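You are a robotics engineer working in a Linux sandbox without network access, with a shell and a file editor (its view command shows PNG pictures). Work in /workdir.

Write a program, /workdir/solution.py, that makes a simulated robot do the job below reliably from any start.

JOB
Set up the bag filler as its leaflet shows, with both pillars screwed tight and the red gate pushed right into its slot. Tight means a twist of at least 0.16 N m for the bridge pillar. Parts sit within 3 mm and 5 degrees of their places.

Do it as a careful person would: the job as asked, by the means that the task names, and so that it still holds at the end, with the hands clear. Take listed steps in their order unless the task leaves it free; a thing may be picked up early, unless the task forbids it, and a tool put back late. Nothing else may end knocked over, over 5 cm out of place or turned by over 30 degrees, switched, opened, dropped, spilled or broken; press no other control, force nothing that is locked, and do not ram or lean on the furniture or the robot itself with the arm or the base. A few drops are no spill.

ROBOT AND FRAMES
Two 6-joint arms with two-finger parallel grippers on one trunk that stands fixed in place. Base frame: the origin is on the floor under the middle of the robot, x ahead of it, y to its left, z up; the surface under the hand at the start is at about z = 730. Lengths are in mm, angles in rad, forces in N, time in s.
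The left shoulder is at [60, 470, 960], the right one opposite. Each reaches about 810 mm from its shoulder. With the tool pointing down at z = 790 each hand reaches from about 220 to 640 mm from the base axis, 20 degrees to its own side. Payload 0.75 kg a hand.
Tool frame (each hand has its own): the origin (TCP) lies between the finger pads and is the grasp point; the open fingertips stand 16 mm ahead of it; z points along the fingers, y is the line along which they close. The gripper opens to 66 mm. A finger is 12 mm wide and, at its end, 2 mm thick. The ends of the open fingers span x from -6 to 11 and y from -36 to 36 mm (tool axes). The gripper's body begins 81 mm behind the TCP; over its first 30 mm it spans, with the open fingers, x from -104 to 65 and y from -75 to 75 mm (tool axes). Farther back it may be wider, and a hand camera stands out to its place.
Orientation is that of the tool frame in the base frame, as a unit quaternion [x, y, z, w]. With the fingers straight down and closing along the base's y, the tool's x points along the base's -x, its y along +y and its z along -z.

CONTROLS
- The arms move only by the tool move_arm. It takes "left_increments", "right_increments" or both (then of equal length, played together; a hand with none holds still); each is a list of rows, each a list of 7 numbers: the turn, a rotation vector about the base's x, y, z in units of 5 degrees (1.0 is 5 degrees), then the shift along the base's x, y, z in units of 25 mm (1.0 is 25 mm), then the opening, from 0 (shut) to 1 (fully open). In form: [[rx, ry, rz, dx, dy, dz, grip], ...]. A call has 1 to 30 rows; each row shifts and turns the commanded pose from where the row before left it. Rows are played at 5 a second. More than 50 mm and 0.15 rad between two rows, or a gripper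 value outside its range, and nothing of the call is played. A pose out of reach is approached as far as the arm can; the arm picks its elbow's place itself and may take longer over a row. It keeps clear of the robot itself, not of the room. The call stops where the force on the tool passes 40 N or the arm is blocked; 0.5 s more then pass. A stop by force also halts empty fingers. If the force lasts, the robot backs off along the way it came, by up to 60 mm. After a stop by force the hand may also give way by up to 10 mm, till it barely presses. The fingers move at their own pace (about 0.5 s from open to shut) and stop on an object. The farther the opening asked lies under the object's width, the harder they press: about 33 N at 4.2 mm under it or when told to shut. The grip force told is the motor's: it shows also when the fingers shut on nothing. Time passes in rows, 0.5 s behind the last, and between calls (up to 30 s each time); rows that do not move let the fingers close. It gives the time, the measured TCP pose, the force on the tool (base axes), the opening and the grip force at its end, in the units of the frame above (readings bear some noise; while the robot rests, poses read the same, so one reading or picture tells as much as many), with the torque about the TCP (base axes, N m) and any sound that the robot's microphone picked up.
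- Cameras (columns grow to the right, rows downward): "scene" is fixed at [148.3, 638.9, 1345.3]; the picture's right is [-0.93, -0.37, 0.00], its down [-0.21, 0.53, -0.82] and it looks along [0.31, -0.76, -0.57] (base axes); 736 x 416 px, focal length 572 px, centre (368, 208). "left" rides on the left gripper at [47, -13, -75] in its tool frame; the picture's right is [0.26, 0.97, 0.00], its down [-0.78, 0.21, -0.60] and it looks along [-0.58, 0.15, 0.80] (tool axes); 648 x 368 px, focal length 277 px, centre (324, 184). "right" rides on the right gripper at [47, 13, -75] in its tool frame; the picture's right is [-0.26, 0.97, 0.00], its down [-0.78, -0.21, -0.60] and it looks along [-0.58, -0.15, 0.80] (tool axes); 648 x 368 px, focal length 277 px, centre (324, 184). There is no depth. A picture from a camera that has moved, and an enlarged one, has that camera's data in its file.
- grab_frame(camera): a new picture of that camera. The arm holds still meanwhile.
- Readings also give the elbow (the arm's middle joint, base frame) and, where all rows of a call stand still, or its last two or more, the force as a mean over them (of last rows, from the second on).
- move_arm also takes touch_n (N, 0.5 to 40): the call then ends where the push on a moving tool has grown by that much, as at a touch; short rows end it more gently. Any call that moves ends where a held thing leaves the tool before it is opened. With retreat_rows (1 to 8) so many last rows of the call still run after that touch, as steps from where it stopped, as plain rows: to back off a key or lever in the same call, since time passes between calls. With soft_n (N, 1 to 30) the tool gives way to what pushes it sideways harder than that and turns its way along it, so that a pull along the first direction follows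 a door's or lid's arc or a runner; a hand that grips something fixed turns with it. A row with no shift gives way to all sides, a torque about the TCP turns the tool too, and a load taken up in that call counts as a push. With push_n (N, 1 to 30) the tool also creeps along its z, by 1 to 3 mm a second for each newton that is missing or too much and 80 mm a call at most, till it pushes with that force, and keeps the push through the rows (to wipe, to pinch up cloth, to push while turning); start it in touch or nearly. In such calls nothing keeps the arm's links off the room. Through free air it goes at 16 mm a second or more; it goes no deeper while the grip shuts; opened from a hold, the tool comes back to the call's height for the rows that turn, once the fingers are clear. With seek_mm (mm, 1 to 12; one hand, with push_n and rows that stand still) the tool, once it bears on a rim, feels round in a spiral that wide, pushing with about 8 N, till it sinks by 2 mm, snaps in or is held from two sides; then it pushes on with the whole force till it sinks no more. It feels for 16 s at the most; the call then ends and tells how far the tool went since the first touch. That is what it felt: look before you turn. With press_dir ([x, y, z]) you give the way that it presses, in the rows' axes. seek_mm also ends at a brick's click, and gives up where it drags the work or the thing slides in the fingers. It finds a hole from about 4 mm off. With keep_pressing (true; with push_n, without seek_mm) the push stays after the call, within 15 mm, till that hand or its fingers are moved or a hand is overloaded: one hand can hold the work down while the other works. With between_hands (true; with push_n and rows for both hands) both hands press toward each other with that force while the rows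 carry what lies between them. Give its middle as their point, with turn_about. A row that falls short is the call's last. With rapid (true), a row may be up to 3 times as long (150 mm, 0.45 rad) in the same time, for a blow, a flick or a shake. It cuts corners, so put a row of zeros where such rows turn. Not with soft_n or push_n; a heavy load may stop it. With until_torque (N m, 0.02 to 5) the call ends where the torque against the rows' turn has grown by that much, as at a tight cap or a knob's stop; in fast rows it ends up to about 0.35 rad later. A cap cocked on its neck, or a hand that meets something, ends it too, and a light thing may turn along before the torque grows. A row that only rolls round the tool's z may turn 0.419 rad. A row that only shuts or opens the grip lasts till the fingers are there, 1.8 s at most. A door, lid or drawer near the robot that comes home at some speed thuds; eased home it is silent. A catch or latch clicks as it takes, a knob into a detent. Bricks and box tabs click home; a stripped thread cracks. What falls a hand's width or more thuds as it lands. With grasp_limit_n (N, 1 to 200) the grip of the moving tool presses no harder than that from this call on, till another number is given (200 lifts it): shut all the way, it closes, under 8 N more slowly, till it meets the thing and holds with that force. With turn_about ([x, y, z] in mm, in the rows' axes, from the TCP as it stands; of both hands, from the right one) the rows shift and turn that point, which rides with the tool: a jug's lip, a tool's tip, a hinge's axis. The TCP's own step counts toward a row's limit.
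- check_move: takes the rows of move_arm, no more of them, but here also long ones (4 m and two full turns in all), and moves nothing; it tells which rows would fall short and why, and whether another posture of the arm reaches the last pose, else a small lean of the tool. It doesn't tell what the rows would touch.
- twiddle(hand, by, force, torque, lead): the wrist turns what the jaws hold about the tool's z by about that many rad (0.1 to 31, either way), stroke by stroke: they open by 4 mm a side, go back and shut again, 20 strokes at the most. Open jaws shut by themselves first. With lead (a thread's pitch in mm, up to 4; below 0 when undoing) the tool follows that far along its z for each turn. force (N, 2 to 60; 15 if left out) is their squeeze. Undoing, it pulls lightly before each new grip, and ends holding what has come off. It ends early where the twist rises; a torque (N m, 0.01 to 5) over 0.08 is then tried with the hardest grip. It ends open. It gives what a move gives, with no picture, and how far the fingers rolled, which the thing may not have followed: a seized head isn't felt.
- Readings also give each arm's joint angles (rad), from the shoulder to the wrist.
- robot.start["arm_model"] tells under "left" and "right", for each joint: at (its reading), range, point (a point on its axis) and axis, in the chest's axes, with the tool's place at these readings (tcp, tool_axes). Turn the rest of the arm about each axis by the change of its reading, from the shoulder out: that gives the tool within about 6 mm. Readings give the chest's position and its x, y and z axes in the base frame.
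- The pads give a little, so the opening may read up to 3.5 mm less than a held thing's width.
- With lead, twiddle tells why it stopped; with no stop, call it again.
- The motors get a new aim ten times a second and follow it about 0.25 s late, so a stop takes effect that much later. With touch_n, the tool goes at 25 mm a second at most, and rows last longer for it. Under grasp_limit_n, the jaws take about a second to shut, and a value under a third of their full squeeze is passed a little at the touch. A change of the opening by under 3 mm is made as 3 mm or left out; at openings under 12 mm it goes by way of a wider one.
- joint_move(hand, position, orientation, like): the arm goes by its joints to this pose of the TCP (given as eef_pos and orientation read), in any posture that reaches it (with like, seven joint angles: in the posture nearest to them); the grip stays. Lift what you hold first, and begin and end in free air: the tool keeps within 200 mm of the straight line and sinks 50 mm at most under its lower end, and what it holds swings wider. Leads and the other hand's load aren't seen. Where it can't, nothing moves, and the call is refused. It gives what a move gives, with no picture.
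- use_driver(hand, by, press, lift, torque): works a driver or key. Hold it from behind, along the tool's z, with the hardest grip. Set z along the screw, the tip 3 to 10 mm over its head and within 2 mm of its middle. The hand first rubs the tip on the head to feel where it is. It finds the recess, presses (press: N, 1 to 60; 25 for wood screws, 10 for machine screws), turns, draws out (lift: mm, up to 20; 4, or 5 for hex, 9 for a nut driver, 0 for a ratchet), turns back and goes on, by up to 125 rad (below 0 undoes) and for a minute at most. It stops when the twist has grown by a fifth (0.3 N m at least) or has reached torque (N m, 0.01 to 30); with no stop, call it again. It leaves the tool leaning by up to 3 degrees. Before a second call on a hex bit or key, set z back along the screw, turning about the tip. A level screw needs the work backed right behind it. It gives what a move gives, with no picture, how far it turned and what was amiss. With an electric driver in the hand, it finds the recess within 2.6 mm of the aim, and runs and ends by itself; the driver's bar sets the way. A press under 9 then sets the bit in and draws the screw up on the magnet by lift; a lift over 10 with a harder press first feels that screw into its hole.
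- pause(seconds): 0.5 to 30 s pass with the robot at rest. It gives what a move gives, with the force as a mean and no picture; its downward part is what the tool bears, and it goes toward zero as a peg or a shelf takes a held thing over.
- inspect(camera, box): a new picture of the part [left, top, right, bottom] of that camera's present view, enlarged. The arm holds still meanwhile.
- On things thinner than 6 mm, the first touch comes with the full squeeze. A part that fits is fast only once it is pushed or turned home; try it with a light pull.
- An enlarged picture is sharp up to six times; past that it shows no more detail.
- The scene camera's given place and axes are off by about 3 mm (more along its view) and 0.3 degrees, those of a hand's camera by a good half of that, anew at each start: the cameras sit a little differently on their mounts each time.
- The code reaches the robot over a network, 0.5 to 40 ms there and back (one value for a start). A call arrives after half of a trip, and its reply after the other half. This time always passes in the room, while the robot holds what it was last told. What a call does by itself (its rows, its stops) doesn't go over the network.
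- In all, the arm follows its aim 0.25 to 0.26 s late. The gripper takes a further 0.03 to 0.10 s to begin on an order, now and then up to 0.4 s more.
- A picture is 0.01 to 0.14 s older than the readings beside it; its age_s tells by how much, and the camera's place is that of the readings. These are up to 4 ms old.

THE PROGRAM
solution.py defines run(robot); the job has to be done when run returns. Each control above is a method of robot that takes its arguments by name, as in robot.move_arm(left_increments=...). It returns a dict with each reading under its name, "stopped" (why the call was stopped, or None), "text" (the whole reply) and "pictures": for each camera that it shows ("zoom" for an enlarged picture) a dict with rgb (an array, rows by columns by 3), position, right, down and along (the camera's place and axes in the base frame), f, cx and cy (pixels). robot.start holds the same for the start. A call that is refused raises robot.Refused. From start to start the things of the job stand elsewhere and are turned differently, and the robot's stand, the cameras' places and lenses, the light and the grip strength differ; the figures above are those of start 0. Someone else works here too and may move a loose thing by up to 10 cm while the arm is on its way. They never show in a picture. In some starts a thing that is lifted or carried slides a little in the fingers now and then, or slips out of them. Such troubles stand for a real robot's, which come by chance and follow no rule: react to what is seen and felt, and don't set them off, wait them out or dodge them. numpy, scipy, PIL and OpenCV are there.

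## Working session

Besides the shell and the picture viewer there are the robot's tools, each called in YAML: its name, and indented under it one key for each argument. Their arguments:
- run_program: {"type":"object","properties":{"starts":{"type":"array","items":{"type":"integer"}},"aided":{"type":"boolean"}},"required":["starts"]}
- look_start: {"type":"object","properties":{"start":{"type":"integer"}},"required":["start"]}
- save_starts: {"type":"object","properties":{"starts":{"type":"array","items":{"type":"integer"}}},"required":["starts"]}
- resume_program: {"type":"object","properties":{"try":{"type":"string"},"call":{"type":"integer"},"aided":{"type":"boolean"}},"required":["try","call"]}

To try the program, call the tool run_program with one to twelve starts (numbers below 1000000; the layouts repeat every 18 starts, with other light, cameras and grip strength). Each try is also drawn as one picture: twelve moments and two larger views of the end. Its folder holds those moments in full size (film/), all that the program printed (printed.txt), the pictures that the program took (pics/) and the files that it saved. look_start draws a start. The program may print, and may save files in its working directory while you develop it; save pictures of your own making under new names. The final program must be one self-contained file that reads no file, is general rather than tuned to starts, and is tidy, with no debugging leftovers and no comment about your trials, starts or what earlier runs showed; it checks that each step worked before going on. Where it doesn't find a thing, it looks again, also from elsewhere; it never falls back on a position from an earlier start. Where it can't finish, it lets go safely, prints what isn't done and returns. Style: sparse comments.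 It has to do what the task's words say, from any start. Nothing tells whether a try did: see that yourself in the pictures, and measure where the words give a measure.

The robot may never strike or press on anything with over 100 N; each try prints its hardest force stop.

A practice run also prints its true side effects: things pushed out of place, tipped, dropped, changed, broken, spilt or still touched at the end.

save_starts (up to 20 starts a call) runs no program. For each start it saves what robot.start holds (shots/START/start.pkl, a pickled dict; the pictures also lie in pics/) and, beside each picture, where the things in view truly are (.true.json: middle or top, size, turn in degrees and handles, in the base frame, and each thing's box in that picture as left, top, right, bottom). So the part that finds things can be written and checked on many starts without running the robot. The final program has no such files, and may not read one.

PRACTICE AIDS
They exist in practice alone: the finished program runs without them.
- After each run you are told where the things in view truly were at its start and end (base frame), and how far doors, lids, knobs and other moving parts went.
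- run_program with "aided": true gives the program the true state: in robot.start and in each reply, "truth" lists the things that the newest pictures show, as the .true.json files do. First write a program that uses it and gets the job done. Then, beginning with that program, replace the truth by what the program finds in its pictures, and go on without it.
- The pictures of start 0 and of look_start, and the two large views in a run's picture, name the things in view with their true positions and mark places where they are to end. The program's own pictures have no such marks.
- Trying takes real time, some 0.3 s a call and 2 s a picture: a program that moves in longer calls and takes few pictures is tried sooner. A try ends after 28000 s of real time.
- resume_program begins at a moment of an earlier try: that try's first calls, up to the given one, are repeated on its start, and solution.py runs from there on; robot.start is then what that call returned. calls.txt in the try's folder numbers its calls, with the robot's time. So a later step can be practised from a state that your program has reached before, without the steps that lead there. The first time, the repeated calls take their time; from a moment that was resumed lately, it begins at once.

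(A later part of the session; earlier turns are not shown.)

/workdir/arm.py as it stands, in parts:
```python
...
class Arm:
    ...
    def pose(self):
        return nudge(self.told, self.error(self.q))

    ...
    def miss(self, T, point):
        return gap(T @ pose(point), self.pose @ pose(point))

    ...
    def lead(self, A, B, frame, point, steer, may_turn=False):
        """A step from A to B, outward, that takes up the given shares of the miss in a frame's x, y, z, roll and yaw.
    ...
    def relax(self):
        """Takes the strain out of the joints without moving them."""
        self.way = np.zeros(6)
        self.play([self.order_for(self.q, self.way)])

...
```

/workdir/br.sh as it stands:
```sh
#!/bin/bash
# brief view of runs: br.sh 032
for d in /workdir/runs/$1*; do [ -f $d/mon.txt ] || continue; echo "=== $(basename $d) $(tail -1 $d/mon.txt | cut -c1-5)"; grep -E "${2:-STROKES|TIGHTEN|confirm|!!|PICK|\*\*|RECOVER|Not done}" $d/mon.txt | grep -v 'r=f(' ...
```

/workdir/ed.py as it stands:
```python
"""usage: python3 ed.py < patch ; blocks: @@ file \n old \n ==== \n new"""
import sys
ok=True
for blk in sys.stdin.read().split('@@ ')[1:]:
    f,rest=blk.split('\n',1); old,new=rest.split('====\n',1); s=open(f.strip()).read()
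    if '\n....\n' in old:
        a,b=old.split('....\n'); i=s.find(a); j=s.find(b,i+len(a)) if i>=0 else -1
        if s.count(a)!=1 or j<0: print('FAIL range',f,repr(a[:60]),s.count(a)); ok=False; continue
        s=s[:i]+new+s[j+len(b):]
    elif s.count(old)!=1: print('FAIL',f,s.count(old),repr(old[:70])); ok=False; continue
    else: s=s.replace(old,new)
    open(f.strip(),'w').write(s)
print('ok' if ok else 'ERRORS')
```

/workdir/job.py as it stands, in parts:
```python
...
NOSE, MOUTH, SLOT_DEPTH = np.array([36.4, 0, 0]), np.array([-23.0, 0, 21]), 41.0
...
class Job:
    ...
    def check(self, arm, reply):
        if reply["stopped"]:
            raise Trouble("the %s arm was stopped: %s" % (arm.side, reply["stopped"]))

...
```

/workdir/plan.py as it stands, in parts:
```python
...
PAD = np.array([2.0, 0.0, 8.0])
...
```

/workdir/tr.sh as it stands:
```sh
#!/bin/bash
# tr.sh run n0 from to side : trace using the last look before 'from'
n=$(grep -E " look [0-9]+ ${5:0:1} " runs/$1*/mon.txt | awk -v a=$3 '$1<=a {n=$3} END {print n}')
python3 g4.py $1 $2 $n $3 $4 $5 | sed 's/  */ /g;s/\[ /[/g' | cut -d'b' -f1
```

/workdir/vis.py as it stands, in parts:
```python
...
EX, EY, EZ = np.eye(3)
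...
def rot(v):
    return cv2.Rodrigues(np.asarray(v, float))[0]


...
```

```bash
cd /workdir && for a in "897 914" "934 951" "1049 1066"; do ./tr.sh 040 600 $a right; echo; done; grep -E "NOSE" runs/040_start1/mon.txt | awk '$1>885 && $1<1075' | sed 's/  */ /g' | cut -c1-100 | grep -E "NOSE \[ ?-?[0-9]\.|NOSE \[-1[0-9]\."
```

```text
897 true [-7.8 6.8 2.4] t 9 y 8 | pad [-3.2 -2.7 14.1] rpy [0.2 9.9 7.6] d [0.7 -0.1 -2. ] 
898 true [-4.8 8.8 3.4] t 9 y 8 | pad [-1. -1.5 14.6] rpy [0.6 9.3 7.6] d [0.9 -0.2 -2. ] 
899 true [-4.8 6.8 1.4] t 9 y 8 | pad [-0.2 -2.9 13.5] rpy [0.4 9.2 7.6] d [-0.1 -0.8 -2. ] 
900 true [-4.7 6.2 0.4] t 9 y 7 | pad [-0.6 -3.5 12. ] rpy [0.4 9.4 7.4] d [-0.6 -0.1 -2.1] 
901 true [-4.4 6.2 -0. ] t 8 y 7 | pad [-0. -2.6 10.5] rpy [0.5 9.4 7.3] d [1.1 1.3 -2.1] 
902 true [-4.2 6.9 -0.4] t 7 y 8 | pad [-0.4 -2.8 8.4] rpy [0.2 9.9 7.7] d [0.5 -1.9 -2. ] 
903 true [-3.9 7.9 -0.8] t 6 y 8 | pad [-0.5 -2.4 7.3] rpy [0.3 10.1 7.6] d [1.8 -0.6 -0.8] 
904 true [-3.6 8. -0.2] t 5 y 8 | pad [0.1 -2.2 6.5] rpy [0.3 10.6 8.2] d [1.8 -0.8 -0.5] 
905 true [-3.6 8. -1.2] t 5 y 8 | pad [0.3 -2.2 6.2] rpy [0.3 10.6 8.2] d [1.7 -0.8 -0.3] 
906 true [-1.4 8. -0.5] t 4 y 8 | pad [1.8 -1.8 5.6] rpy [0.3 10.6 8.2] d [2.1 0.6 0.5] 
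907 true [-0.3 8.4 0.5] t 4 y 7 | pad [2.3 -1. 6.2] rpy [0.4 10.7 7.6] d [-6.1 5.4 0.4] 
908 true [-0.2 7.8 -0.5] t 4 y 6 | pad [1.9 -0.4 5.4] rpy [0. 10.3 6.8] d [0.1 -0.6 -0.8] 
909 true [-1.2 6.1 -0.5] t 4 y 5 | pad [1.5 -0.7 4.6] rpy [0.1 10.4 5.6] d [0.2 -0.6 -0.6] 
910 true [-1.1 4.5 -0.5] t 4 y 4 | pad [1.5 -0.6 4.3] rpy [0.1 10.3 4.9] d [0.2 -0.6 -0.3] 
911 true [-0.1 5.5 -0.5] t 4 y 4 | pad [1.7 0.1 3.8] rpy [0.1 10.4 3.9] d [0.9 1.3 -0.6] 
912 true [0.2 4.3 -0.9] t 3 y 2 | pad [1.7 1.4 3.4] rpy [0.2 10.6 2.7] d [1. 1.5 -0.8] 
913 true [0.9 4.6 0. ] t 0 y 1 | pad [1.3 3.1 -0.3] rpy [-0. 10.7 1.8] d [2.1 1.9 -1.5] 
914 true [0.3 5.3 0.3] t -2 y -1 | pad [0.4 5.6 -2.7] rpy [-0.5 11. 0.8] d [1.6 2.2 -0.3] 

934 true [-6.9 1.6 2.8] t 10 y 6 | pad [-3.4 -5.7 15.5] rpy [-1.1 9.6 7.4] d [0.8 0.4 -2. ] 
935 true [-4.7 4.2 4.4] t 9 y 7 | pad [-1.5 -4.1 15.4] rpy [-0.8 9.1 7.6] d [0.9 0.3 -2. ] 
936 true [-3.7 4.2 3.4] t 9 y 7 | pad [-0.6 -4. 14.6] rpy [-0.6 9.1 7.8] d [-0. -0.5 -1.9] 
937 true [-3.7 4.2 0.4] t 9 y 7 | pad [-0.6 -4.6 11.6] rpy [-0.8 9.3 7.5] d [-0.2 -0.6 -1.9] 
938 true [-3.6 3.6 -0.6] t 9 y 6 | pad [-0.1 -4.2 11.3] rpy [-0.4 9.2 7.5] d [0.7 -0.1 -2.1] 
939 true [-3.7 4.2 -0.6] t 9 y 7 | pad [-0.1 -4.5 10.3] rpy [-0.5 9.5 7.7] d [1.9 0. -0.9] 
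940 true [-2.8 4.3 -0.8] t 6 y 7 | pad [-0.5 -4.4 7.3] rpy [-0.6 9.8 7.8] d [1.8 -0.7 -1.9] 
941 true [-1.8 4.3 -0.8] t 6 y 7 | pad [1.4 -4.3 6.7] rpy [-0.4 10.3 7.9] d [1.8 -0.8 -0.5] 
942 true [-1.6 4.4 -0.2] t 5 y 7 | pad [1.6 -4.5 6.3] rpy [-0.4 10.4 8. ] d [1.7 -0.8 -0.4] 
943 true [-1.5 3.7 -1.2] t 5 y 6 | pad [1.4 -4.2 5.3] rpy [-0.5 10.6 7.9] d [1.9 -0.3 -0.4] 
944 true [-1.2 4.8 -0.5] t 4 y 6 | pad [1.5 -3.2 5.1] rpy [-0.8 10.5 7.4] d [-7.2 5.7 0. ] 
945 true [-0.2 4.1 0.5] t 4 y 5 | pad [1.3 -2.9 5.4] rpy [-0.9 10.4 6.9] d [0.2 -0.7 -0.1] 
946 true [-1.1 2.5 -0.5] t 4 y 4 | pad [1.1 -3.3 4.9] rpy [-0.8 10.4 5.9] d [0.2 -0.7 -0.4] 
947 true [-1.1 0.9 -0.5] t 4 y 3 | pad [0.7 -3.3 4.5] rpy [-0.8 10.3 4.8] d [0.3 -0.6 -0.3] 
948 true [0.2 1.3 -0.9] t 3 y 2 | pad [1.4 -2.3 3.5] rpy [-0.8 10.5 3.7] d [0.9 1.3 -0.6] 
949 true [0.2 1.6 -0.9] t 3 y 1 | pad [1.3 -1. 3.3] rpy [-1. 10.3 2.7] d [-1.8 3.7 -0.4] 
950 true [-0.3 2. -0.6] t 1 y 0 | pad [0.5 1.4 0.2] rpy [-1.4 10.6 1.6] d [1.6 2.1 -1.4] 
951 true [0.1 4.4 0.6] t -1 y -1 | pad [0.5 4.5 -0.2] rpy [-1.3 10.8 1. ] d [1.2 2.4 -0.5] 

1049 true [-5.7 2.2 6.4] t 9 y 7 | pad [-2.7 -7.2 18.2] rpy [0.3 9.2 7.4] d [1.3 0.1 -2.1] 
1050 true [-5.7 2.2 3.4] t 9 y 7 | pad [-2.2 -6.8 14.7] rpy [0.2 9.3 7.5] d [0.1 1.2 -2.1] 
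1051 true [-5.7 3.2 2.4] t 9 y 7 | pad [-1.7 -5.8 13.7] rpy [0.5 9.2 7.5] d [1.1 0.4 -2. ] 
1052 true [-4.7 3.2 0.4] t 9 y 7 | pad [-0.6 -5.9 11.9] rpy [0.4 9.2 7.4] d [1.4 -0.3 -2. ] 
1053 true [-2.5 5.9 1. ] t 8 y 8 | pad [1.3 -4.5 11.2] rpy [0.8 8.7 7.6] d [1.1 0.6 -2.3] 
1054 true [-2.5 5.9 -0. ] t 8 y 8 | pad [1.3 -4.5 10.4] rpy [0.7 8.7 7.6] d [0.2 -0.4 -1.5] 
1055 true [-1.4 6.2 -1. ] t 8 y 7 | pad [2.2 -3.7 9.2] rpy [0.7 8.7 7.6] d [1.8 -0.7 -1.9] 
1056 true [-0.8 6.3 -0.8] t 6 y 7 | pad [2. -2.6 7.4] rpy [0.4 9.5 7.8] d [1.8 -1.1 -1.6] 
1057 true [-0.9 6.9 -0.8] t 6 y 8 | pad [2.7 -3.1 7.3] rpy [0.4 9.7 8.1] d [1.7 -1.7 -0.9] 
1058 true [1.4 7. -0.2] t 5 y 8 | pad [3.6 -3. 6.4] rpy [0.4 9.7 8.1] d [1.6 -0.1 -1. ] 
1059 true [1.6 7. -0.5] t 4 y 8 | pad [3.9 -3. 5.4] rpy [0.1 10. 7.7] d [0.7 -2.2 -0.6] 
1060 true [1.7 6.4 0.5] t 4 y 7 | pad [3.9 -2.9 5.3] rpy [0.3 9.9 6.8] d [0.2 -0.8 -0.1] 
1061 true [1.8 3.1 0.5] t 4 y 5 | pad [3.6 -4.3 5.4] rpy [0.1 10.1 5.5] d [1.9 1.3 2.8] 
1062 true [1.9 1.5 0.5] t 4 y 4 | pad [3.3 -4.1 5.3] rpy [0.4 9.9 4.2] d [0.3 -0.8 -0.4] 
1063 true [0.9 1.9 0.5] t 4 y 3 | pad [3.2 -2.5 5.5] rpy [0.2 10.3 3.1] d [0.9 1.2 -0.8] 
1064 true [1.4 2.3 0.7] t 2 y 2 | pad [2.9 -1.6 3.5] rpy [-0.2 10.1 2.1] d [1. 1.3 -1.4] 
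1065 true [0.7 2.6 -0.6] t 1 y 1 | pad [2. 0.5 0.6] rpy [-0.2 10.4 1. ] d [1.6 2. -1.3] 
1066 true [1.1 3. 0.6] t -1 y 0 | pad [1.7 2.1 -0.3] rpy [-0.2 10.8 0.3] d [1.6 2. -0.3] 

 889 NOSE [-8.6 6. 13.6 0.4 9.1 7.8] true [-7.8 5.8 12.4 9. 8. ]
 917 NOSE [-1.2 7.5 0.4 -0.4 -1.3 0.6] true [-0.5 5.4 -2.3 2. -1. ]
 922 NOSE [-14.1 8.9 33.5 -0.5 -2.2 0.6] true [-13.5 7.4 30.7 2. -1. ]
 926 NOSE [-19.7 5.6 30.9 -0.4 9. 7.8] true [-17.7 4.2 30.4 9. 7. ]
 929 NOSE [-9.2 4.3 15.2 -0.5 9.3 7.8] true [-7.7 3.2 14.4 9. 7. ]
 954 NOSE [-2. 6.7 1.1 -1.1 -0. 1.1] true [-0.3 4.4 -0.6 1. -1. ]
 959 NOSE [-15.3 5.9 31.7 -1.2 -0.1 1. ] true [-13.3 4.4 31.4 1. -1. ]
 963 NOSE [-17.5 3.1 29.1 1.4 9.4 7.2] true [-16.9 1. 28.8 10. 5. ]
 966 NOSE [-9.6 5.5 16.6 1.8 9. 7.3] true [-7.6 4. 16.4 9. 5. ]
 992 NOSE [-0.9 4.8 -0.1 0.7 0.5 0.1] true [-0.1 5.4 0. 0. -1. ]
 997 NOSE [-15.2 2.8 30.4 0.1 -0.1 0.2] true [-14.1 3.4 31. 0. -1. ]
1039 NOSE [-17.1 2.5 28.8 0.3 9.4 7.7] true [-15.7 2.2 28.4 9. 7. ]
1042 NOSE [-7.8 5.7 11.3 0.3 9.4 7.9] true [-6.8 5.8 11.4 9. 8. ]
1069 NOSE [-1. 2.8 -0.2 -0.4 1. 0.5] true [-0.1 3. 0. 0. 0. ]
1074 NOSE [-16.4 3. 33.4 -0.2 0.3 0.4] true [-15.1 4. 34. 0. 0. ]
```

```bash
cd /workdir && python3 ed.py <<'EOF'
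@@ job.py
    def gate_hand(self, arm, depth, lift=0.0):
....
        # The hand keeps its pitch; the gate pivots in the fingers, which holds the nose down.
====
    def gate_hand(self, arm, depth, lift=0.0):
        """The hand's pose along the gate's way in. The nose comes down on the lip; the corner away from the arm
        goes in first and is led against its wall, which brings the other corner in line."""
        side = np.interp(depth, (ENTRY[0], 3.5, 5, 10), (4.3, -3, -3, 0)) * arm.sign
        yaw = np.interp(depth, (4, 7, 10), (.135, .05, 0)) * arm.sign
        dip = np.interp(depth, (LANDING, -4.5, 3.5, 10), (DIP, .12, .09, .04))
        gate = self.bridge.T @ pose(MOUTH + [depth, side, lift], rot(EZ * yaw) @ rot(EY * dip) @ rot(EX * yaw / 7)) @ pose(-NOSE)
        # The hand keeps its pitch; the gate pivots in the fingers, which holds the nose down.
@@ job.py
            return self.gate_hand(arm, ENTRY[0] - lift / 4, lift)
====
            return self.gate_hand(arm, LANDING - lift / 4, lift)
@@ job.py
        for a, b in zip(ENTRY, ENTRY[1:]):
....
        arm.relax()
====
        depth = LANDING
        for _ in range(10):
            A, B = (self.gate_hand(arm, d) for d in (min(depth, ENTRY[0] - 1.7), min(depth + 1.7, ENTRY[0])))
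            self.check(arm, arm.lead(A, B, self.bridge.T, PAD, (0, .5, .6, .4, 0)))
            depth = max(depth, min(depth + 1.7, ENTRY[0]) - arm.miss(B, PAD)[:3] @ self.bridge.T[:3, 0])
            if depth > ENTRY[0] - .3:
                break
        for a, b in zip(ENTRY, ENTRY[1:]):
            self.check(arm, arm.lead(self.gate_hand(arm, a), self.gate_hand(arm, b), self.bridge.T, PAD, (0, 0, .6, .3, 0), a >= 4))
        arm.relax()
@@ job.py
ENTRY, DIP = (-6.5, -5.2, -3.6, -1.9, 0, 1.8, 3.5, 4, 4.5, 5, 5.5, 6.7, 8, 10, 12), .16
====
LANDING, DIP, ENTRY = -6.5, .15, (1, 1.6, 2.2, 2.9, 3.5, 4, 5, 6, 7, 8.5, 10)
@@ arm.py
        slack = np.maximum((self.q + hang + self.bias + way * band * .8 - ordered) * way, 0) * (way != self.going)
====
        slack = np.clip((self.q + hang + self.bias + way * band * .8 - ordered) * way, 0, 2 * band) * (way != self.going)
@@ arm.py
        dq[1], dq[2] = max(dq[1], -1 if may_turn and miss[2] > 1.5 else 0), min(dq[2], 0)
====
        dq[1] = dq[1] if may_turn and miss[2] > 1.5 else max(dq[1], 0)
        dq[2] = dq[2] if may_turn else min(dq[2], 0)
EOF
```

```text
ok
```

resume_program:
  try: "032_start1"
  call: 600
  aided: true

```text
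start 1: the program ran to its end; ended at 1589 s after 1094 calls; force stops 0; side effects: none; picture: runs/041_start1/film.png
truly, at the start (base frame, mm): catch cup middle [401.0, 70.0, 758.0], turned -46.0 degrees; hopper bridge middle [362.0, -74.0, 759.0], turned -4.0 degrees; slide gate middle [406.0, 178.0, 763.0], turned -90.0 degrees; button hopper middle [540.0, -240.0, 782.0], turned -90.0 degrees; hopper cover middle [358.0, -227.0, 754.0], turned 60.0 degrees; bridge pillar middle [550.0, 165.0, 788.0], turned -90.0 degrees; bridge pillar middle [550.0, 105.0, 788.0], turned -90.0 degrees; filler board middle [450.0, -50.0, 744.0], turned -90.0 degrees; filler base middle [510.0, -50.0, 753.0], turned -90.0 degrees
truly, at the end (base frame, mm): catch cup middle [512.0, -49.0, 774.0], turned -80.0 degrees; hopper bridge middle [507.0, -49.0, 840.0], turned -90.0 degrees; slide gate middle [493.0, -49.0, 854.0], turned -90.0 degrees; button hopper middle [542.0, -240.0, 782.0], turned -90.0 degrees; hopper cover middle [360.0, -227.0, 754.0], turned 60.0 degrees; bridge pillar middle [512.0, -117.0, 805.0], turned -131.0 degrees; bridge pillar middle [512.0, 19.0, 805.0], turned -113.0 degrees; filler base middle [512.0, -49.0, 753.0], turned -90.0 degrees; filler board middle [452.0, -50.0, 744.0], turned -90.0 degrees; bag filler leaflet middle [770.0, -55.0, 863.0], turned -87.0 degrees
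```

```bash
cd /workdir && ./br.sh 041 "RESULT|!!|RECOVER|confirm|PUSHED|Error|line" 130
```

```text
=== 041_start1 1694 
 693 !! enter_slot Trouble the gate does not go into its slot
 693 RESULT 0 0 0 0 the gate does not go into its slot
 795 PUSHED 22 depth 40.61
 795 RESULT 2 0 0 0 depth 40.61 true [40.9 0. 0. 0. 0. ]
 906 PUSHED 22 depth 40.66
 906 RESULT -2 0 0 0 depth 40.66 true [40.7 0.4 -0.6 1. -1. ]
1002 !! enter_slot Trouble the gate does not go into its slot
1002 RESULT 0 1 0 0 the gate does not go into its slot
1108 PUSHED 23 depth 41.72
1108 RESULT 0 -1 0 0 depth 41.72 true [41.5 0.4 -0.3 2. -1. ]
1219 PUSHED 21 depth 41.47
1219 RESULT 0 0 0 1.50 depth 41.47 true [41.9 0.4 0. 0. -1. ]
1334 PUSHED 23 depth 40.87
1334 RESULT 0 0 0 -1.50 depth 40.87 true [40.7 1. -0.6 1. 0. ]
1450 PUSHED 22 depth 40.41
1450 RESULT 0 0 1.50 0 depth 40.41 true [40.9 0.4 1. 0. -1. ]
1566 PUSHED 22 depth 41.03
1566 RESULT 0 0 -1.50 0 depth 41.03 true [40.9 0.4 1. 0. -1. ]
1688 PUSHED 22 depth 40.49
1692 confirm gate [-0.15 0.26 -0.1 -0.06 -0.12 -0.28] gate 0.97/56 gate 0.97/56 gate 0.97/56
```

```bash
cd /workdir; ls; wc -l vis.py arm.py plan.py job.py mon.py full.py; cat full.py; cat br.sh
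```

```text
__pycache__
arm.py
br.sh
dev.py
ed.py
exp.py
f1.py
f2.py
f3.py
f4.py
fitgeo.py
full.py
g1.py
g2.py
g3.py
g4.py
geo.py
h1.py
h2.py
h3.py
j1.py
j2.py
j3.py
j4.py
j5.py
j6.py
j7.py
job.py
kin.py
last.sh
lk.py
mon.py
mont.py
p1.py
par.json
pics
plan.py
q1.py
q2.py
runs
s1.py
shots
solution.py
start0
t1.py
t2.py
t3.py
t4.py
t5.py
t6.py
t7.py
tmp
tr.sh
vis.py
zs.py
  477 vis.py
  259 arm.py
  191 plan.py
  654 job.py
  145 mon.py
    7 full.py
 1733 total
import sys; sys.path.insert(0,'/workdir')
from mon import *
def run(robot):
    try: J.run(start(robot))
    except: log(traceback.format_exc())
    class R: robot=S['robot']
    truth(R); log('END')
#!/bin/bash
# brief view of runs: br.sh 032
for d in /workdir/runs/$1*; do [ -f $d/mon.txt ] || continue; echo "=== $(basename $d) $(tail -1 $d/mon.txt | cut -c1-5)"; grep -E "${2:-STROKES|TIGHTEN|confirm|!!|PICK|\*\*|RECOVER|Not done}" $d/mon.txt | grep -v 'r=f(' | sed 's/  */ /g' | cut -c1-${3:-150}; done
```

```bash
cd /workdir; cat job.py
```

```text
from plan import *
from contextlib import suppress

BASE_ON_BOARD = pose((60, 0, 0))
HOLDERS = dict(pillar=[(100, 155, 0), (100, 215, 0)], hopper=[(90, -190, 8)], gate=[(-44, 228, 12)])
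# Each part's place on the base, how deep it goes into what takes it, and from what height it may be let go.
SEATS = dict(cup=((0, 0, BASE_TOP), 7, 3.5), bridge=((0, 0, 82), 17, 3.5), hopper=((0, 0, 108), 12, 3.5), cover=((0, 0, 171), 7, 3))
NOSE, MOUTH, SLOT_DEPTH = np.array([36.4, 0, 0]), np.array([-23.0, 0, 21]), 41.0
LIP = grid((-31, -20, 20.7), (-26, 20, 20.7), 4)
LANDING, DIP, ENTRY = -6.5, .15, (1, 1.6, 2.2, 2.9, 3.5, 4, 5, 6, 7, 8.5, 10)
PITCH, THREAD = 1.25, 5.4
SEATED, TIGHT = .13, .28
OFFSETS = [(0, 0), (0, 0), (.7, 0), (-.7, 0), (0, .7), (0, -.7)]
COARSE, FINE = (14, 9, 6, 4, 2.5), (6, 4, 2.5)
SURVEY = ([(-130, 190), (0, 190), (-110, 60), (-110, -60), (-130, -190), (0, -190)]
          + [(x, y) for y in (-260, -130, 0, 130, 260) for x in (-190, -60, 70)])


class Job:
    def __init__(self, robot):
        self.robot = robot
        self.arms = [Arm(robot, side) for side in ("left", "right")]
        self.board, self.base, self.cup, self.bridge, self.gate, self.hopper, self.cover, *self.pillars = (
            Thing(name, SHAPES[name]) for name in ("board", "base", "cup", "bridge", "gate", "hopper", "cover", "pillar", "pillar"))
        self.parts = [self.bridge, self.cover, self.gate, self.hopper, self.cup, *self.pillars]
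        self.mounted, self.walls, self.stages = {}, [], []
        self.busy, self.blind = self.arms[0], 0

    def things(self, but=None):
        return [t for t in [self.board, self.base, *self.parts] if t.T is not None and t is not but]

    def obstacles(self, but=None):
        return self.things(but) + self.walls

    def loose(self):
        return [part for part in self.parts if part not in self.mounted and part is not self.busy.held]

    def lose(self, part, why):
        part.last, part.T = part.T, None
        self.mounted.pop(part, None)
        return Trouble("the %s %s" % (part.name, why))

    def home(self, arm):
        """Out of the other hand's way, with the camera on the board."""
        return pose((300, arm.sign * 410, 1010), aim(-arm.sign * 1.3, .45))

    def check(self, arm, reply):
        if reply["stopped"]:
            raise Trouble("the %s arm was stopped: %s" % (arm.side, reply["stopped"]))

    def travel(self, arm, goal):
        if self.busy is not arm:
            self.travel(self.busy, self.home(self.busy))
        self.busy = arm
        route, leg = plan_route(arm, goal, self.obstacles(arm.held)), 6 if arm.held else 30
        for k in range(0, len(route), leg):
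            qs = route[k:k + leg]
            self.check(arm, arm.run(qs))
            if arm.slipped:
                raise Trouble("the %s slipped" % arm.held.name)
            if np.linalg.norm(gap(arm.told, arm.forward(qs[-1]))[:3]) > 25:
                raise Trouble("the %s arm is held back" % arm.side)
        if arm.calls > 12:
            arm.sync()

    def wake(self):
        for arm in self.arms:
            arm.go(raised(arm.pose, max(1000 - arm.pose[2, 3], 0)))
            arm.go(self.home(arm), 30)
            arm.sync()

    # Seeing

    def board_views(self):
        if self.board.T is None:
            pic = Picture(self.robot.start["pictures"]["scene"])
            yield pic, pic.told
        self.travel(self.busy, self.home(self.busy))
        pic = Picture(self.robot.grab_frame(camera="scene")["pictures"]["scene"])
        yield pic, pic.told
        for x, y in ((400, 120), (400, -120), (320, 200), (320, -200), (460, 250), (460, -250)):
            arm = self.arms[int(y < 0)]
            self.travel(arm, in_reach(arm, pose((x, y, 1010), aim(-arm.sign * .4, 0))))
            pic = arm.picture()
            yield pic, arm.pose @ arm.mount

    def find_board(self):
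        for pic, told in self.board_views():
            best = .6, None
            for T in likely_places([(pic, told)], self.base, BOARD_TOP, [], 2):
                base = Thing("base", self.base.shape, T)
                fit_thing([(pic, told)], base, [], (8, 8, .1, 1e-3, 1e-3, .08))
                pair = [base, Thing("board", self.board.shape, base.T @ inv(BASE_ON_BOARD))]
                cam, _, share, count = fit_camera([pic], told, pair, pair, (12, 9) + FINE, (15, .04))
                if share > best[0] and count > 150:
                    turn = rot(EZ * gap(told, cam)[5])
                    at = told[:3, 3] + turn @ (base.T[:3, 3] - cam[:3, 3])
                    best = share, flat(at[0], at[1], BOARD_TOP, yaw_of(turn @ base.T[:3, :3]))
            if best[1] is not None:
                self.move_base(best[1])
                self.board.T, self.blind = best[1] @ inv(BASE_ON_BOARD), 0
                table = Thing("table", [Box(None, (-900, -900, -90), (900, 900, -9))], self.board.T)
                leaflet = Thing("leaflet", [Box(None, (0, -600, -50), (300, 600, 320))], self.board.T @ pose((168, 0, 0), rot(EY * .42)))
                self.walls = [table, leaflet]
                return
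        raise Trouble("the board was not found")

    def move_base(self, T):
        self.base.T = T
        for part, seat in self.mounted.items():
            part.T = T @ seat

    def look(self, arm, shaken=False):
        """Takes a picture, and learns from it where the hand, its load and the base are."""
        pic = arm.picture()
        if arm.held:
            arm.held.T = arm.pose @ arm.hold
            if arm.slipped or arm.held is not self.gate or self.gate_depth() < 18:
                self.see_hold(arm, pic)
        things, guess = self.things(), arm.pose @ arm.mount
        anchors = [self.board] if shaken else [self.board, self.base, *self.mounted]
        for wide in (len(arm.sights) < 2, True):
            cam = slide_to_fit(pic, guess, anchors, things, 40 if not arm.sights else 16) if wide else guess
            cam, H, share, count = fit_camera([pic], cam, anchors, things, COARSE if wide else FINE,
                                              (15, .05) if wide else (4, .015), guess)
            if share > .55 and count > 20:
                true, M = cam @ inv(arm.mount), np.eye(6)
                M[:3, 3:] = np.cross(np.eye(3), cam[:3, 3] - true[:3, 3]).T
                arm.learn(true, M.T @ H @ M)
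                self.blind = 0
                break
        else:
            self.blind += share < .4 and count > 60 * share
        if self.blind > 2:
            raise Trouble("the board is not where it was")
        view = pic, arm.pose @ arm.mount
        if arm.held:
            arm.held.T = arm.pose @ arm.hold
        self.follow_base(view, 3 if shaken else .4)
        return view

    def follow_base(self, view, mm):
        before = self.base.T
        riders = [part for part in self.mounted if part not in self.pillars]
        for spread, needed in ((mm, .55), (8, .7)):
            share, count = fit_thing([view], self.base, self.things(), (spread, spread, 1e-3, 1e-6, 1e-6, spread / 100), riders=riders)
            found = share > needed and count >= 30
            self.move_base(self.base.T if found else before)
            if found or count < 45 * share:
                return

    def side_views(self, part):
        """An enlarged view of a part through the parked hand's camera, if that shows it."""
        arm, hand = self.arms[self.busy is self.arms[0]], self.busy
        if arm.grip < 1 or not arm.sights or arm.nearness(arm.q, arm.epoch).max() < 2.9:
            arm.set_grip(FULL_OPEN)
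            self.look(arm)
        cam = arm.pose @ arm.mount
        at = apply(inv(cam), (part.T[:3, 3] + self.base.T[:3, 3] + EZ * 100) / 2)
        half = np.array([120, 68]) * arm.lens.f / at[2]
        corners = arm.lens.project(at) + [-half, half]
        if (corners < 0).any() or (corners > arm.lens.size).any():
            return []
        pic = arm.picture(corners.astype(int).ravel().tolist())
        mask_fingers(pic, inv(hand.pose) @ cam, hand.width)
        cam, _, share, count = fit_camera([pic], cam, [self.base, *self.mounted], self.things(), COARSE, (2, .006))
        return [(pic, cam)] * int(share > .5 and count > 40)

    def see_hold(self, arm, pic):
        """Finds how the held part lies in the fingers; it may have slid down between them."""
        if arm.width > EMPTY:
            others = [Thing(t.name, t.shape, inv(arm.pose) @ t.T) for t in self.mounted]
            down, fits, views = -arm.pose[2, :3], [(0, arm.hold)], [(pic, arm.mount)]
            if arm.held is self.gate:
                views += [(side, inv(arm.pose) @ cam) for side, cam in self.side_views(self.gate)]
            skew = .03 if arm.gripped < 10 else .004
            for slid, wide in ((0, 1), (0, 3), (9, 2), (18, 2), (27, 2)):
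                part = Thing(arm.held.name, arm.held.shape, pose(down * slid) @ arm.hold)
                share, count = fit_thing(views, part, others, (2 * wide, .5, 2 * wide, skew, .04 * wide, skew), apply(inv(arm.hold), PAD))
                doubt = 20 * (slid < 20) if arm.slipped else 15 * (slid > 0) + 3 * (wide > 1)
                fits.append((count * (2 - 1 / max(share, .1)) * (count > 27) - doubt, part.T))
            score, hold = max(fits, key=lambda fit: fit[0])
            if score > 0 or not arm.slipped:
                arm.hold, arm.gripped = hold, arm.width
                arm.held.T = arm.pose @ hold
                return
        part, arm.held = arm.held, None
        part.T = arm.pose @ arm.hold
        raise self.lose(part, "has left the hand")

    def lip_missing(self, views):
        """Whether the pictures show something else where the bridge's lip should be."""
        blue = []
        for pic, cam in views:
            P = apply(self.bridge.T, LIP + EZ * .5)
            uv = pic.project(apply(inv(cam), P))
            seen = (uv > 3).all(1) & (uv < pic.size - 4).all(1) & (pic.sample(pic.blocked, uv[None])[0] == 0)
            for thing in self.things():
                for solid in thing.shape:
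                    seen &= ~solid.hides(apply(inv(thing.T), P), apply(inv(thing.T), cam[:3, 3]), -.1)
            rgb = pic.sample(pic.soft, uv[None])[0][seen]
            blue += list(rgb @ TINTS[BLUE] / (rgb.mean(1) + 20) > .4)
        return len(blue) > 15 and np.mean(blue) < .5

    def fit_standing(self, views, part, mm):
        lean = .03 if part is self.bridge else 1e-4
        for again in (False, True):
            found = fit_thing(views, part, self.things(), (mm, mm, min(mm, 3), lean, lean, mm / 70), (0, 0, LEVELS[part.name]))
            if again or part is not self.bridge or not self.lip_missing(views):
                return found
            part.T = part.T @ flat(0, 0, 0, np.pi)

    def spot(self, views, part):
        """Searches the pictures for a part that stands somewhere on or by the board."""
        others, best = self.things(), (.55, None)
        guesses = [self.board.T @ pose(p) for p in HOLDERS.get(part.name, [])] + [part.last] * (part.last is not None)
        for T in guesses + likely_places(views, part, BOARD_TOP, others, 4):
            part.T = T
            share, count = self.fit_standing(views, part, 6)
            clear = clearance(apply(part.T, [(0, 0, LEVELS[part.name])]), others[1:]) > 5
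            if clear and count > 25 and share > best[0]:
                best = share, part.T
        part.T = best[1]

    def survey(self):
        """Looks over the board, from more and more places, till every part is found."""
        missing = [part for part in self.parts if part.T is None]
        places, views = [apply(self.board.T, (x, y, 250)) for x, y in SURVEY], []
        if len(missing) == 1 and missing[0].last is not None:
            places.sort(key=lambda at: np.linalg.norm((at - missing[0].last[:3, 3])[:2]))
        for at in places if missing else []:
            arm = self.arms[int(at[1] < 0)]
            self.travel(arm, in_reach(arm, pose(at, aim(-arm.sign * .25, 0))))
            views.append(self.look(arm))
            if len(views) % 3 == 0 and len(views) > len(missing) / 2:
                for part in missing:
                    self.spot(views, part)
                missing = [part for part in missing if part.T is None]
                if not missing:
                    break
        if missing:
            raise Trouble("not found: " + ", ".join(part.name for part in missing))

    def watch(self, arm, part, mm):
        """Looks at a standing part again and takes in where it is now."""
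        view, before = self.look(arm), part.T
        share, count = self.fit_standing([view], part, mm)
        if share < .5 or count < 15:
            part.T = before
            raise self.lose(part, "is no longer where it was")
        moved = gap(part.T, before)
        if np.linalg.norm(moved[:3]) > 9 or np.linalg.norm(moved[3:]) > .15:
            raise Trouble("the %s has moved" % part.name)
        return view

    def notice_moves(self, view):
        for part in self.loose():
            if len(outline(*view, part, self.things())["uv"]) > 30:
                seen = Thing(part.name, part.shape, part.T)
                share, _ = fit_thing([view], seen, self.things(part), (3, 3, 1, .01, .01, .03))
                if share < .3:
                    raise self.lose(part, "is no longer where it was")

    def sits(self, part, seat):
        at = inv(self.base.T @ seat) @ part.T
        turn = np.arccos(min(at[2, 2], 1)) if part.round else np.linalg.norm(rotvec(at[:3, :3]))
        return np.linalg.norm(at[:3, 3]) < 2.5 and turn < .07

    def confirm(self, arm, part, seat):
        """Checks by eye that a part sits at its place."""
        view, best = self.look(arm), (.5, part.T, False)
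        for start, mm in ((self.base.T @ seat, 2), (part.T, 2), (part.T, 6)):
            part.T = start
            share, count = fit_thing([view], part, self.things(), np.repeat([mm, mm / 100], 3), (0, 0, LEVELS[part.name]))
            if share > best[0] and count > 15:
                best = share + .05, part.T, True
        _, part.T, seen = best
        if not seen:
            raise self.lose(part, "is not seen at its place")
        if not self.sits(part, seat):
            raise Trouble("the %s does not sit at its place" % part.name)

    # Carrying

    def vantage(self, arm, T, back=110):
        """A free pose behind T from which the hand's camera shows what is at T."""
        for up in range(0, 200, 20):
            goal = in_reach(arm, raised(T @ pose(-EZ * back), up))
            if clearance(apply(goal, hand_points(66)), self.obstacles()) > 22:
                break
        return goal

    def grasp(self, part, stages):
        self.stages = stages
        _, arm, grip, tool, part.T, _ = stages[0]
        self.travel(arm, self.vantage(arm, part.T @ tool))
        self.notice_moves(self.watch(arm, part, 6))
        arm.set_grip(grip.opening)
        self.travel(arm, raised(part.T @ tool, LIFT))
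        self.watch(arm, part, 3)
< truncated lines 301-325 >
... Trouble("the %s slid in the fingers" % part.name)

    def lower(self, arm, at, end, free_till, point, step=2.5):
        """Goes down along at(height) toward end till the hand is held back, steering a point while it is free."""
        reached, lag = -arm.miss(at(0), point)[2], 0.0
        for _ in range(int((reached - end) / step * 1.5) + 4):
            if reached <= end or lag > 4.2:
                break
            dq = arm.joints_for(at(reached - step)) - arm.joints_for(at(reached))
            if reached > free_till:
                dq += .5 * arm.trim(arm.miss(at(reached), point), point)
            self.check(arm, arm.step(dq, learn=False))
            before, reached = reached, -arm.miss(at(0), point)[2]
            lag = .8 * lag + step - (before - reached)
        return reached

    def put(self, arm, seat, depth, enough):
        """Lowers the held part to a pose in the base's frame, of which the last depth is a close fit."""
        def at(height):
            return pose((*offset, height)) @ self.base.T @ seat @ inv(arm.hold)

        def foot():
            return apply(arm.hold, (0, 0, 0))

        offset = 0, 0
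        self.travel(arm, at(max(depth + 22, LIFT - 10)))
        self.look(arm)
        for offset in OFFSETS:
            self.check(arm, arm.go(at(depth + 14), 6))
            arm.settle(at(depth + 14), foot(), 1.5, .012, 5)
            self.lower(arm, at, depth + 8, 0, foot())
            self.look(arm)
            self.lower(arm, at, -6, depth + .5, foot())
            self.look(arm)
            if -arm.miss(at(0), foot())[2] < enough:
                return
            arm.relax()
        raise Trouble("the %s does not go in" % arm.held.name)

    def release(self, arm):
        arm.relax()
        part, arm.held = arm.held, None
        part.T = arm.pose @ arm.hold
        arm.set_grip(self.stages[0].grip.opening)
        self.check(arm, arm.go(in_reach(arm, raised(arm.pose, LIFT - 5), REACH + 6), 8))

    def set_down(self, arm, T):
        part = arm.held
        self.put(arm, inv(self.base.T) @ T, 12 * (part.name in ("hopper", "pillar")), 3.5)
        self.release(arm)
        part.T = T
        self.watch(arm, part, 4)

    def set_aside(self, arm):
        """Stands the held part on the nearest free spot that the hand can get to."""
        part, things = arm.held, self.obstacles(arm.held)
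        for spot in sorted(free_spots(part, self.board, things), key=lambda T: np.linalg.norm(T[:2, 3] - part.T[:2, 3])):
            T = best_turn(arm, spot, part, self.stages[0].grip, inv(arm.hold), things, 8)[1]
            if T is not None:
                return self.set_down(arm, T)
        self.set_down(arm, self.stages[0].pick)

    def bring(self, part, seat):
        """Gets a part into a hand that can take it to its seat; gives that arm."""
        for last_leg in (False, True):
            if not self.busy.held:
                end, things = self.base.T @ seat, self.obstacles(part)
                direct = last_leg and plan_stage(self.arms, part, part.T, end, things, 24)
                stages = [direct] if direct else plan_move(self.arms, part, end, self.board, things)[1]
                if not stages:
                    break
                self.grasp(part, stages)
                self.lift(self.busy)
            if len(self.stages) == 1:
                return self.busy
            self.set_down(self.busy, self.stages[0].place)
        raise Trouble("no arm can carry the %s to its place" % part.name)

    # The leaflet's steps

    def prepare(self):
        self.find_board()
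        self.survey()

    def mount(self, part, place, depth, enough):
        if not self.sits(part, pose(place)):
            arm = self.bring(part, pose(place))
            seat = flat(*place, yaw_of(inv(self.base.T) @ self.stages[0].place) if part.round else 0)
            self.put(arm, seat, depth, enough)
            self.release(arm)
            self.confirm(arm, part, seat)
        self.mounted[part] = inv(self.base.T) @ part.T

    def gate_depth(self):
        """How far the gate's nose is in the slot, or -inf if the gate is elsewhere."""
        T = inv(self.bridge.T) @ self.gate.T
        x, (_, y, z) = (apply(T, NOSE) - MOUTH)[0], apply(T, (-33.4, 0, 0)) - MOUTH
        return x if self.bridge in self.mounted and abs(y) < 16 and -8 < z < 16 and -12 < x < 50 else -np.inf

    def gate_hand(self, arm, depth, lift=0.0):
        """The hand's pose along the gate's way in. The nose comes down on the lip; the corner away from the arm
        goes in first and is led against its wall, which brings the other corner in line."""
        side = np.interp(depth, (ENTRY[0], 3.5, 5, 10), (4.3, -3, -3, 0)) * arm.sign
        yaw = np.interp(depth, (4, 7, 10), (.135, .05, 0)) * arm.sign
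        dip = np.interp(depth, (LANDING, -4.5, 3.5, 10), (DIP, .12, .09, .04))
        gate = self.bridge.T @ pose(MOUTH + [depth, side, lift], rot(EZ * yaw) @ rot(EY * dip) @ rot(EX * yaw / 7)) @ pose(-NOSE)
        # The hand keeps its pitch; the gate pivots in the fingers, which holds the nose down.
        return gate @ inv(arm.hold) @ pose(PAD, rot(arm.hold[:3, 1] * (DIP - dip))) @ pose(-PAD)

    def enter_slot(self, arm):
        def above(lift):
            return self.gate_hand(arm, LANDING - lift / 4, lift)

        self.travel(arm, self.gate_hand(arm, -20, 28))
        self.look(arm)
        self.check(arm, arm.go(above(13), 5))
        self.look(arm)
        arm.settle(above(13), apply(arm.hold, NOSE), 1.2, .012, 4)
        self.lower(arm, above, 1.2, 0, apply(arm.hold, NOSE), 2)
        depth = LANDING
        for _ in range(10):
            A, B = (self.gate_hand(arm, d) for d in (min(depth, ENTRY[0] - 1.7), min(depth + 1.7, ENTRY[0])))
            self.check(arm, arm.lead(A, B, self.bridge.T, PAD, (0, .5, .6, .4, 0)))
            depth = max(depth, min(depth + 1.7, ENTRY[0]) - arm.miss(B, PAD)[:3] @ self.bridge.T[:3, 0])
            if depth > ENTRY[0] - .3:
                break
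        for a, b in zip(ENTRY, ENTRY[1:]):
            self.check(arm, arm.lead(self.gate_hand(arm, a), self.gate_hand(arm, b), self.bridge.T, PAD, (0, 0, .6, .3, 0), a >= 4))
        arm.relax()
        self.look(arm, shaken=True)
        if self.gate_depth() < 4:
            raise Trouble("the gate does not go into its slot")

    def push_gate(self, arm):
        """Pushes the gate in till it stops. Where it binds, the hand eases off and lines up again, a little higher or lower."""
        def at(depth):
            return self.bridge.T @ pose(MOUTH - NOSE + [depth, .5 * arm.sign, rise]) @ inv(arm.hold)

        def reached():
            return -arm.miss(at(0), PAD)[:3] @ self.bridge.T[:3, 0]

        for rise in (0, -1, .7, -2):
            lag = 0.0
            for k in range(30):
                depth, step = reached(), 2.5 * (k > 2)
                if lag > 4.5 or depth > SLOT_DEPTH + 1.5:
                    break
                self.check(arm, arm.lead(at(depth), at(depth + step), self.bridge.T, PAD, (0, .5, .6, .5, .3), k < 3))
                lag = max(.8 * lag + step - (reached() - depth), 0)
            arm.relax()
            self.look(arm, shaken=True)
            if reached() > SLOT_DEPTH - 1.7:
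                break

    def slide_gate(self):
        seat = self.mounted[self.bridge] @ pose(MOUTH - NOSE + EX * SLOT_DEPTH)
        if not self.sits(self.gate, seat):
            if self.gate_depth() > 3 and not self.busy.held:
                stage = plan_stage(self.arms, self.gate, self.gate.T, self.base.T @ seat, self.obstacles(self.gate), 24)
                if not stage:
                    raise Trouble("no arm reaches the gate")
                self.grasp(self.gate, [stage])
            else:
                self.enter_slot(self.bring(self.gate, seat))
            arm = self.busy
            self.push_gate(arm)
            self.release(arm)
            self.confirm(arm, self.gate, seat)
        self.mounted[self.gate] = inv(self.base.T) @ self.gate.T

    def set_pillar(self, y):
        place = 0, y, BASE_TOP + THREAD
        on_stud = [p for p in self.pillars if p in self.mounted and abs(self.mounted[p][1, 3] - y) < 9]
        if not on_stud:
            at_hand = [p for p in self.pillars if p is self.busy.held or self.sits(p, pose(place))]
            on_stud = at_hand or sorted((p for p in self.pillars if p not in self.mounted), key=lambda p: plan_move(
                self.arms, p, self.base.T @ pose(place), self.board, self.obstacles(p))[0])
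            self.mount(on_stud[0], place, STUD_TOP - BASE_TOP - THREAD, 2)
        self.screw(on_stud[0], pose((0, y, BASE_TOP)))

    def screw(self, pillar, stud):
        arm, tool, heading, sweep = plan_strokes(self.arms, self.base.T @ stud, self.obstacles(pillar))

        def hand(turned, press=0.0):
            return self.base.T @ stud @ flat(0, 0, self.mounted[pillar][2, 3] - BASE_TOP - press, heading - turned) @ tool

        def swing(a, b, press=0.0):
            angles = np.linspace(a, b, int(abs(b - a) / .11) + 2)[1:]
            qs = [arm.joints_for(hand(angle, press)) for angle in angles]
            self.check(arm, arm.play(arm.trace(qs, arm.joints_for(hand(a, press)) if press else None)))

        self.travel(arm, raised(hand(sweep), LIFT))
        arm.set_grip(40)
        self.look(arm)
        arm.settle(raised(hand(sweep), LIFT), PAD, 2, .02, 8)
        self.check(arm, arm.go(hand(sweep), 8))
        self.look(arm)
        swing(sweep, sweep / 2)
        self.look(arm)
        turned, wanted, whole_thread = 0.0, TIGHT, THREAD / PITCH * 2 * np.pi
        while True:
            swing(sweep if turned else sweep / 2, 0)
            height = self.pillar_height(arm, pillar, stud)
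            arm.settle(hand(0), PAD, 1, .02, 5)
            if height < .3 or turned > whole_thread:
                twist = self.tighten(arm, hand, wanted, min(sweep, .75))
                if twist >= wanted:
                    break
                wanted = max(wanted - .02 * (twist > SEATED), TIGHT - .06)
                arm.go(hand(0))
                arm.settle(hand(0), PAD, 1, .02, 5)
            if turned > 1.7 * whole_thread:
                raise Trouble("the pillar does not come tight")
            # A light grip slips on a seated pillar instead of dragging the base round.
            arm.set_grip(0, grasp_limit_n=12)
            if arm.width < 18:
                raise self.lose(pillar, "is no longer on its stud")
            swing(0, sweep, 3)
            arm.relax()
            arm.set_grip(40)
            turned += sweep
        self.check(arm, arm.go(raised(arm.pose, LIFT - 5), 8))
        if self.pillar_height(arm, pillar, stud) > 1.5:
            raise Trouble("the pillar is not screwed right down")
        self.mounted[pillar] = stud

    def pillar_height(self, arm, pillar, stud):
        """How far a pillar still stands over the base."""
        view, height = self.look(arm, shaken=True), self.mounted[pillar][2, 3] - BASE_TOP
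        seen = Thing("pillar", pillar.shape, self.base.T @ stud @ pose(EZ * height))
        share, _ = fit_thing([view], seen, self.things(pillar), (.5, .5, 2, .005, .005, .005), (0, 0, 60))
        if share > .5:
            height = float(np.clip(seen.T[2, 3] - BOARD_TOP - BASE_TOP, 0, THREAD + 1))
        self.mounted[pillar] = stud @ pose(EZ * height)
        return height

    def twist(self, arm):
        return -arm.moment @ arm.pose[:3, 2]

    def tighten(self, arm, hand, wanted, most):
        """Turns on in small steps with the full grip; gives the twist that the pillar stood."""
        arm.set_grip(0, grasp_limit_n=200)
        twists, best, turned, last = [0.0], 0.0, 0.0, arm.joints_for(hand(0))
        while best < wanted and turned < most:
            turned += .045 if len(twists) > 1 and twists[-1] < SEATED else .015
            q = arm.joints_for(hand(turned, min(len(twists), 3)))
            self.check(arm, arm.step(q - last, learn=False))
            twists.append(self.twist(arm))
            best, last = max(best, np.mean(twists[-2:])), q
        arm.relax()
        arm.set_grip(40)
        return best

    # Getting over troubles

    def back_off(self, arm):
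        """Takes the hand, with what it still holds, out of whatever it is in."""
        arm.relax()
        if arm.held and arm.width > EMPTY:
            arm.held.T = arm.pose @ arm.hold
            for _ in range(2):
                if arm.held is self.gate and -6 < self.gate_depth() < 12:
                    arm.go(pose(-self.bridge.T[:3, 0] * (self.gate_depth() + 14)) @ arm.pose, 4)
                    self.gate.T = arm.pose @ arm.hold
            if arm.held is self.gate and self.gate_depth() > 4:
                return self.release(arm)
        elif arm.grip == 0:
            arm.set_grip(arm.width + 16)
            if arm.held:
                part, arm.held = arm.held, None
                part.T = arm.pose @ arm.hold
                self.lose(part, "has left the hand")
        arm.go(in_reach(arm, raised(arm.pose, np.clip(1020 - arm.pose[2, 3], 0, LIFT - 10))), 7)

    def recover(self, afresh):
        arm = self.busy
        self.back_off(arm)
        if self.board.T is None:
            return
        if self.blind > 1:
            for part in self.loose():
                part.T = None
            self.find_board()
        if arm.held:
            self.look(arm)
            if afresh:
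                self.set_aside(arm)
        self.survey()

    def attempt(self, step, *args, tries=9):
        for k in range(tries):
            try:
                if k:
                    self.recover(afresh=k % 3 == 0)
                return step(*args)
            except (Trouble, self.robot.Refused) as trouble:
                last = trouble
        raise Trouble(last)

    def finish(self):
        if self.busy.held:
            self.set_aside(self.busy)
        self.travel(self.busy, self.home(self.busy))

    def give_up(self):
        for action in (lambda: self.back_off(self.busy), self.finish, self.finish):
            with suppress(Trouble, self.robot.Refused):
                action()


def run(robot):
    job = Job(robot)
    steps = [("finding the parts", job.prepare),
             ("the right pillar", job.set_pillar, -STUD_Y),
             ("the left pillar", job.set_pillar, STUD_Y),
             ("the cup", job.mount, job.cup, *SEATS["cup"]),
             ("the bridge", job.mount, job.bridge, *SEATS["bridge"]),
             ("the gate", job.slide_gate),
             ("the hopper", job.mount, job.hopper, *SEATS["hopper"]),
             ("the cover", job.mount, job.cover, *SEATS["cover"]),
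             ("clearing the hands", job.finish)]
    job.wake()
    try:
        while steps:
            job.attempt(*steps[0][1:])
            steps.pop(0)
        print("The bag filler is set up.")
    except Trouble as trouble:
        print("Not done: %s (%s)." % (", ".join(step[0] for step in steps[:-1] or steps), trouble))
        job.give_up()
```

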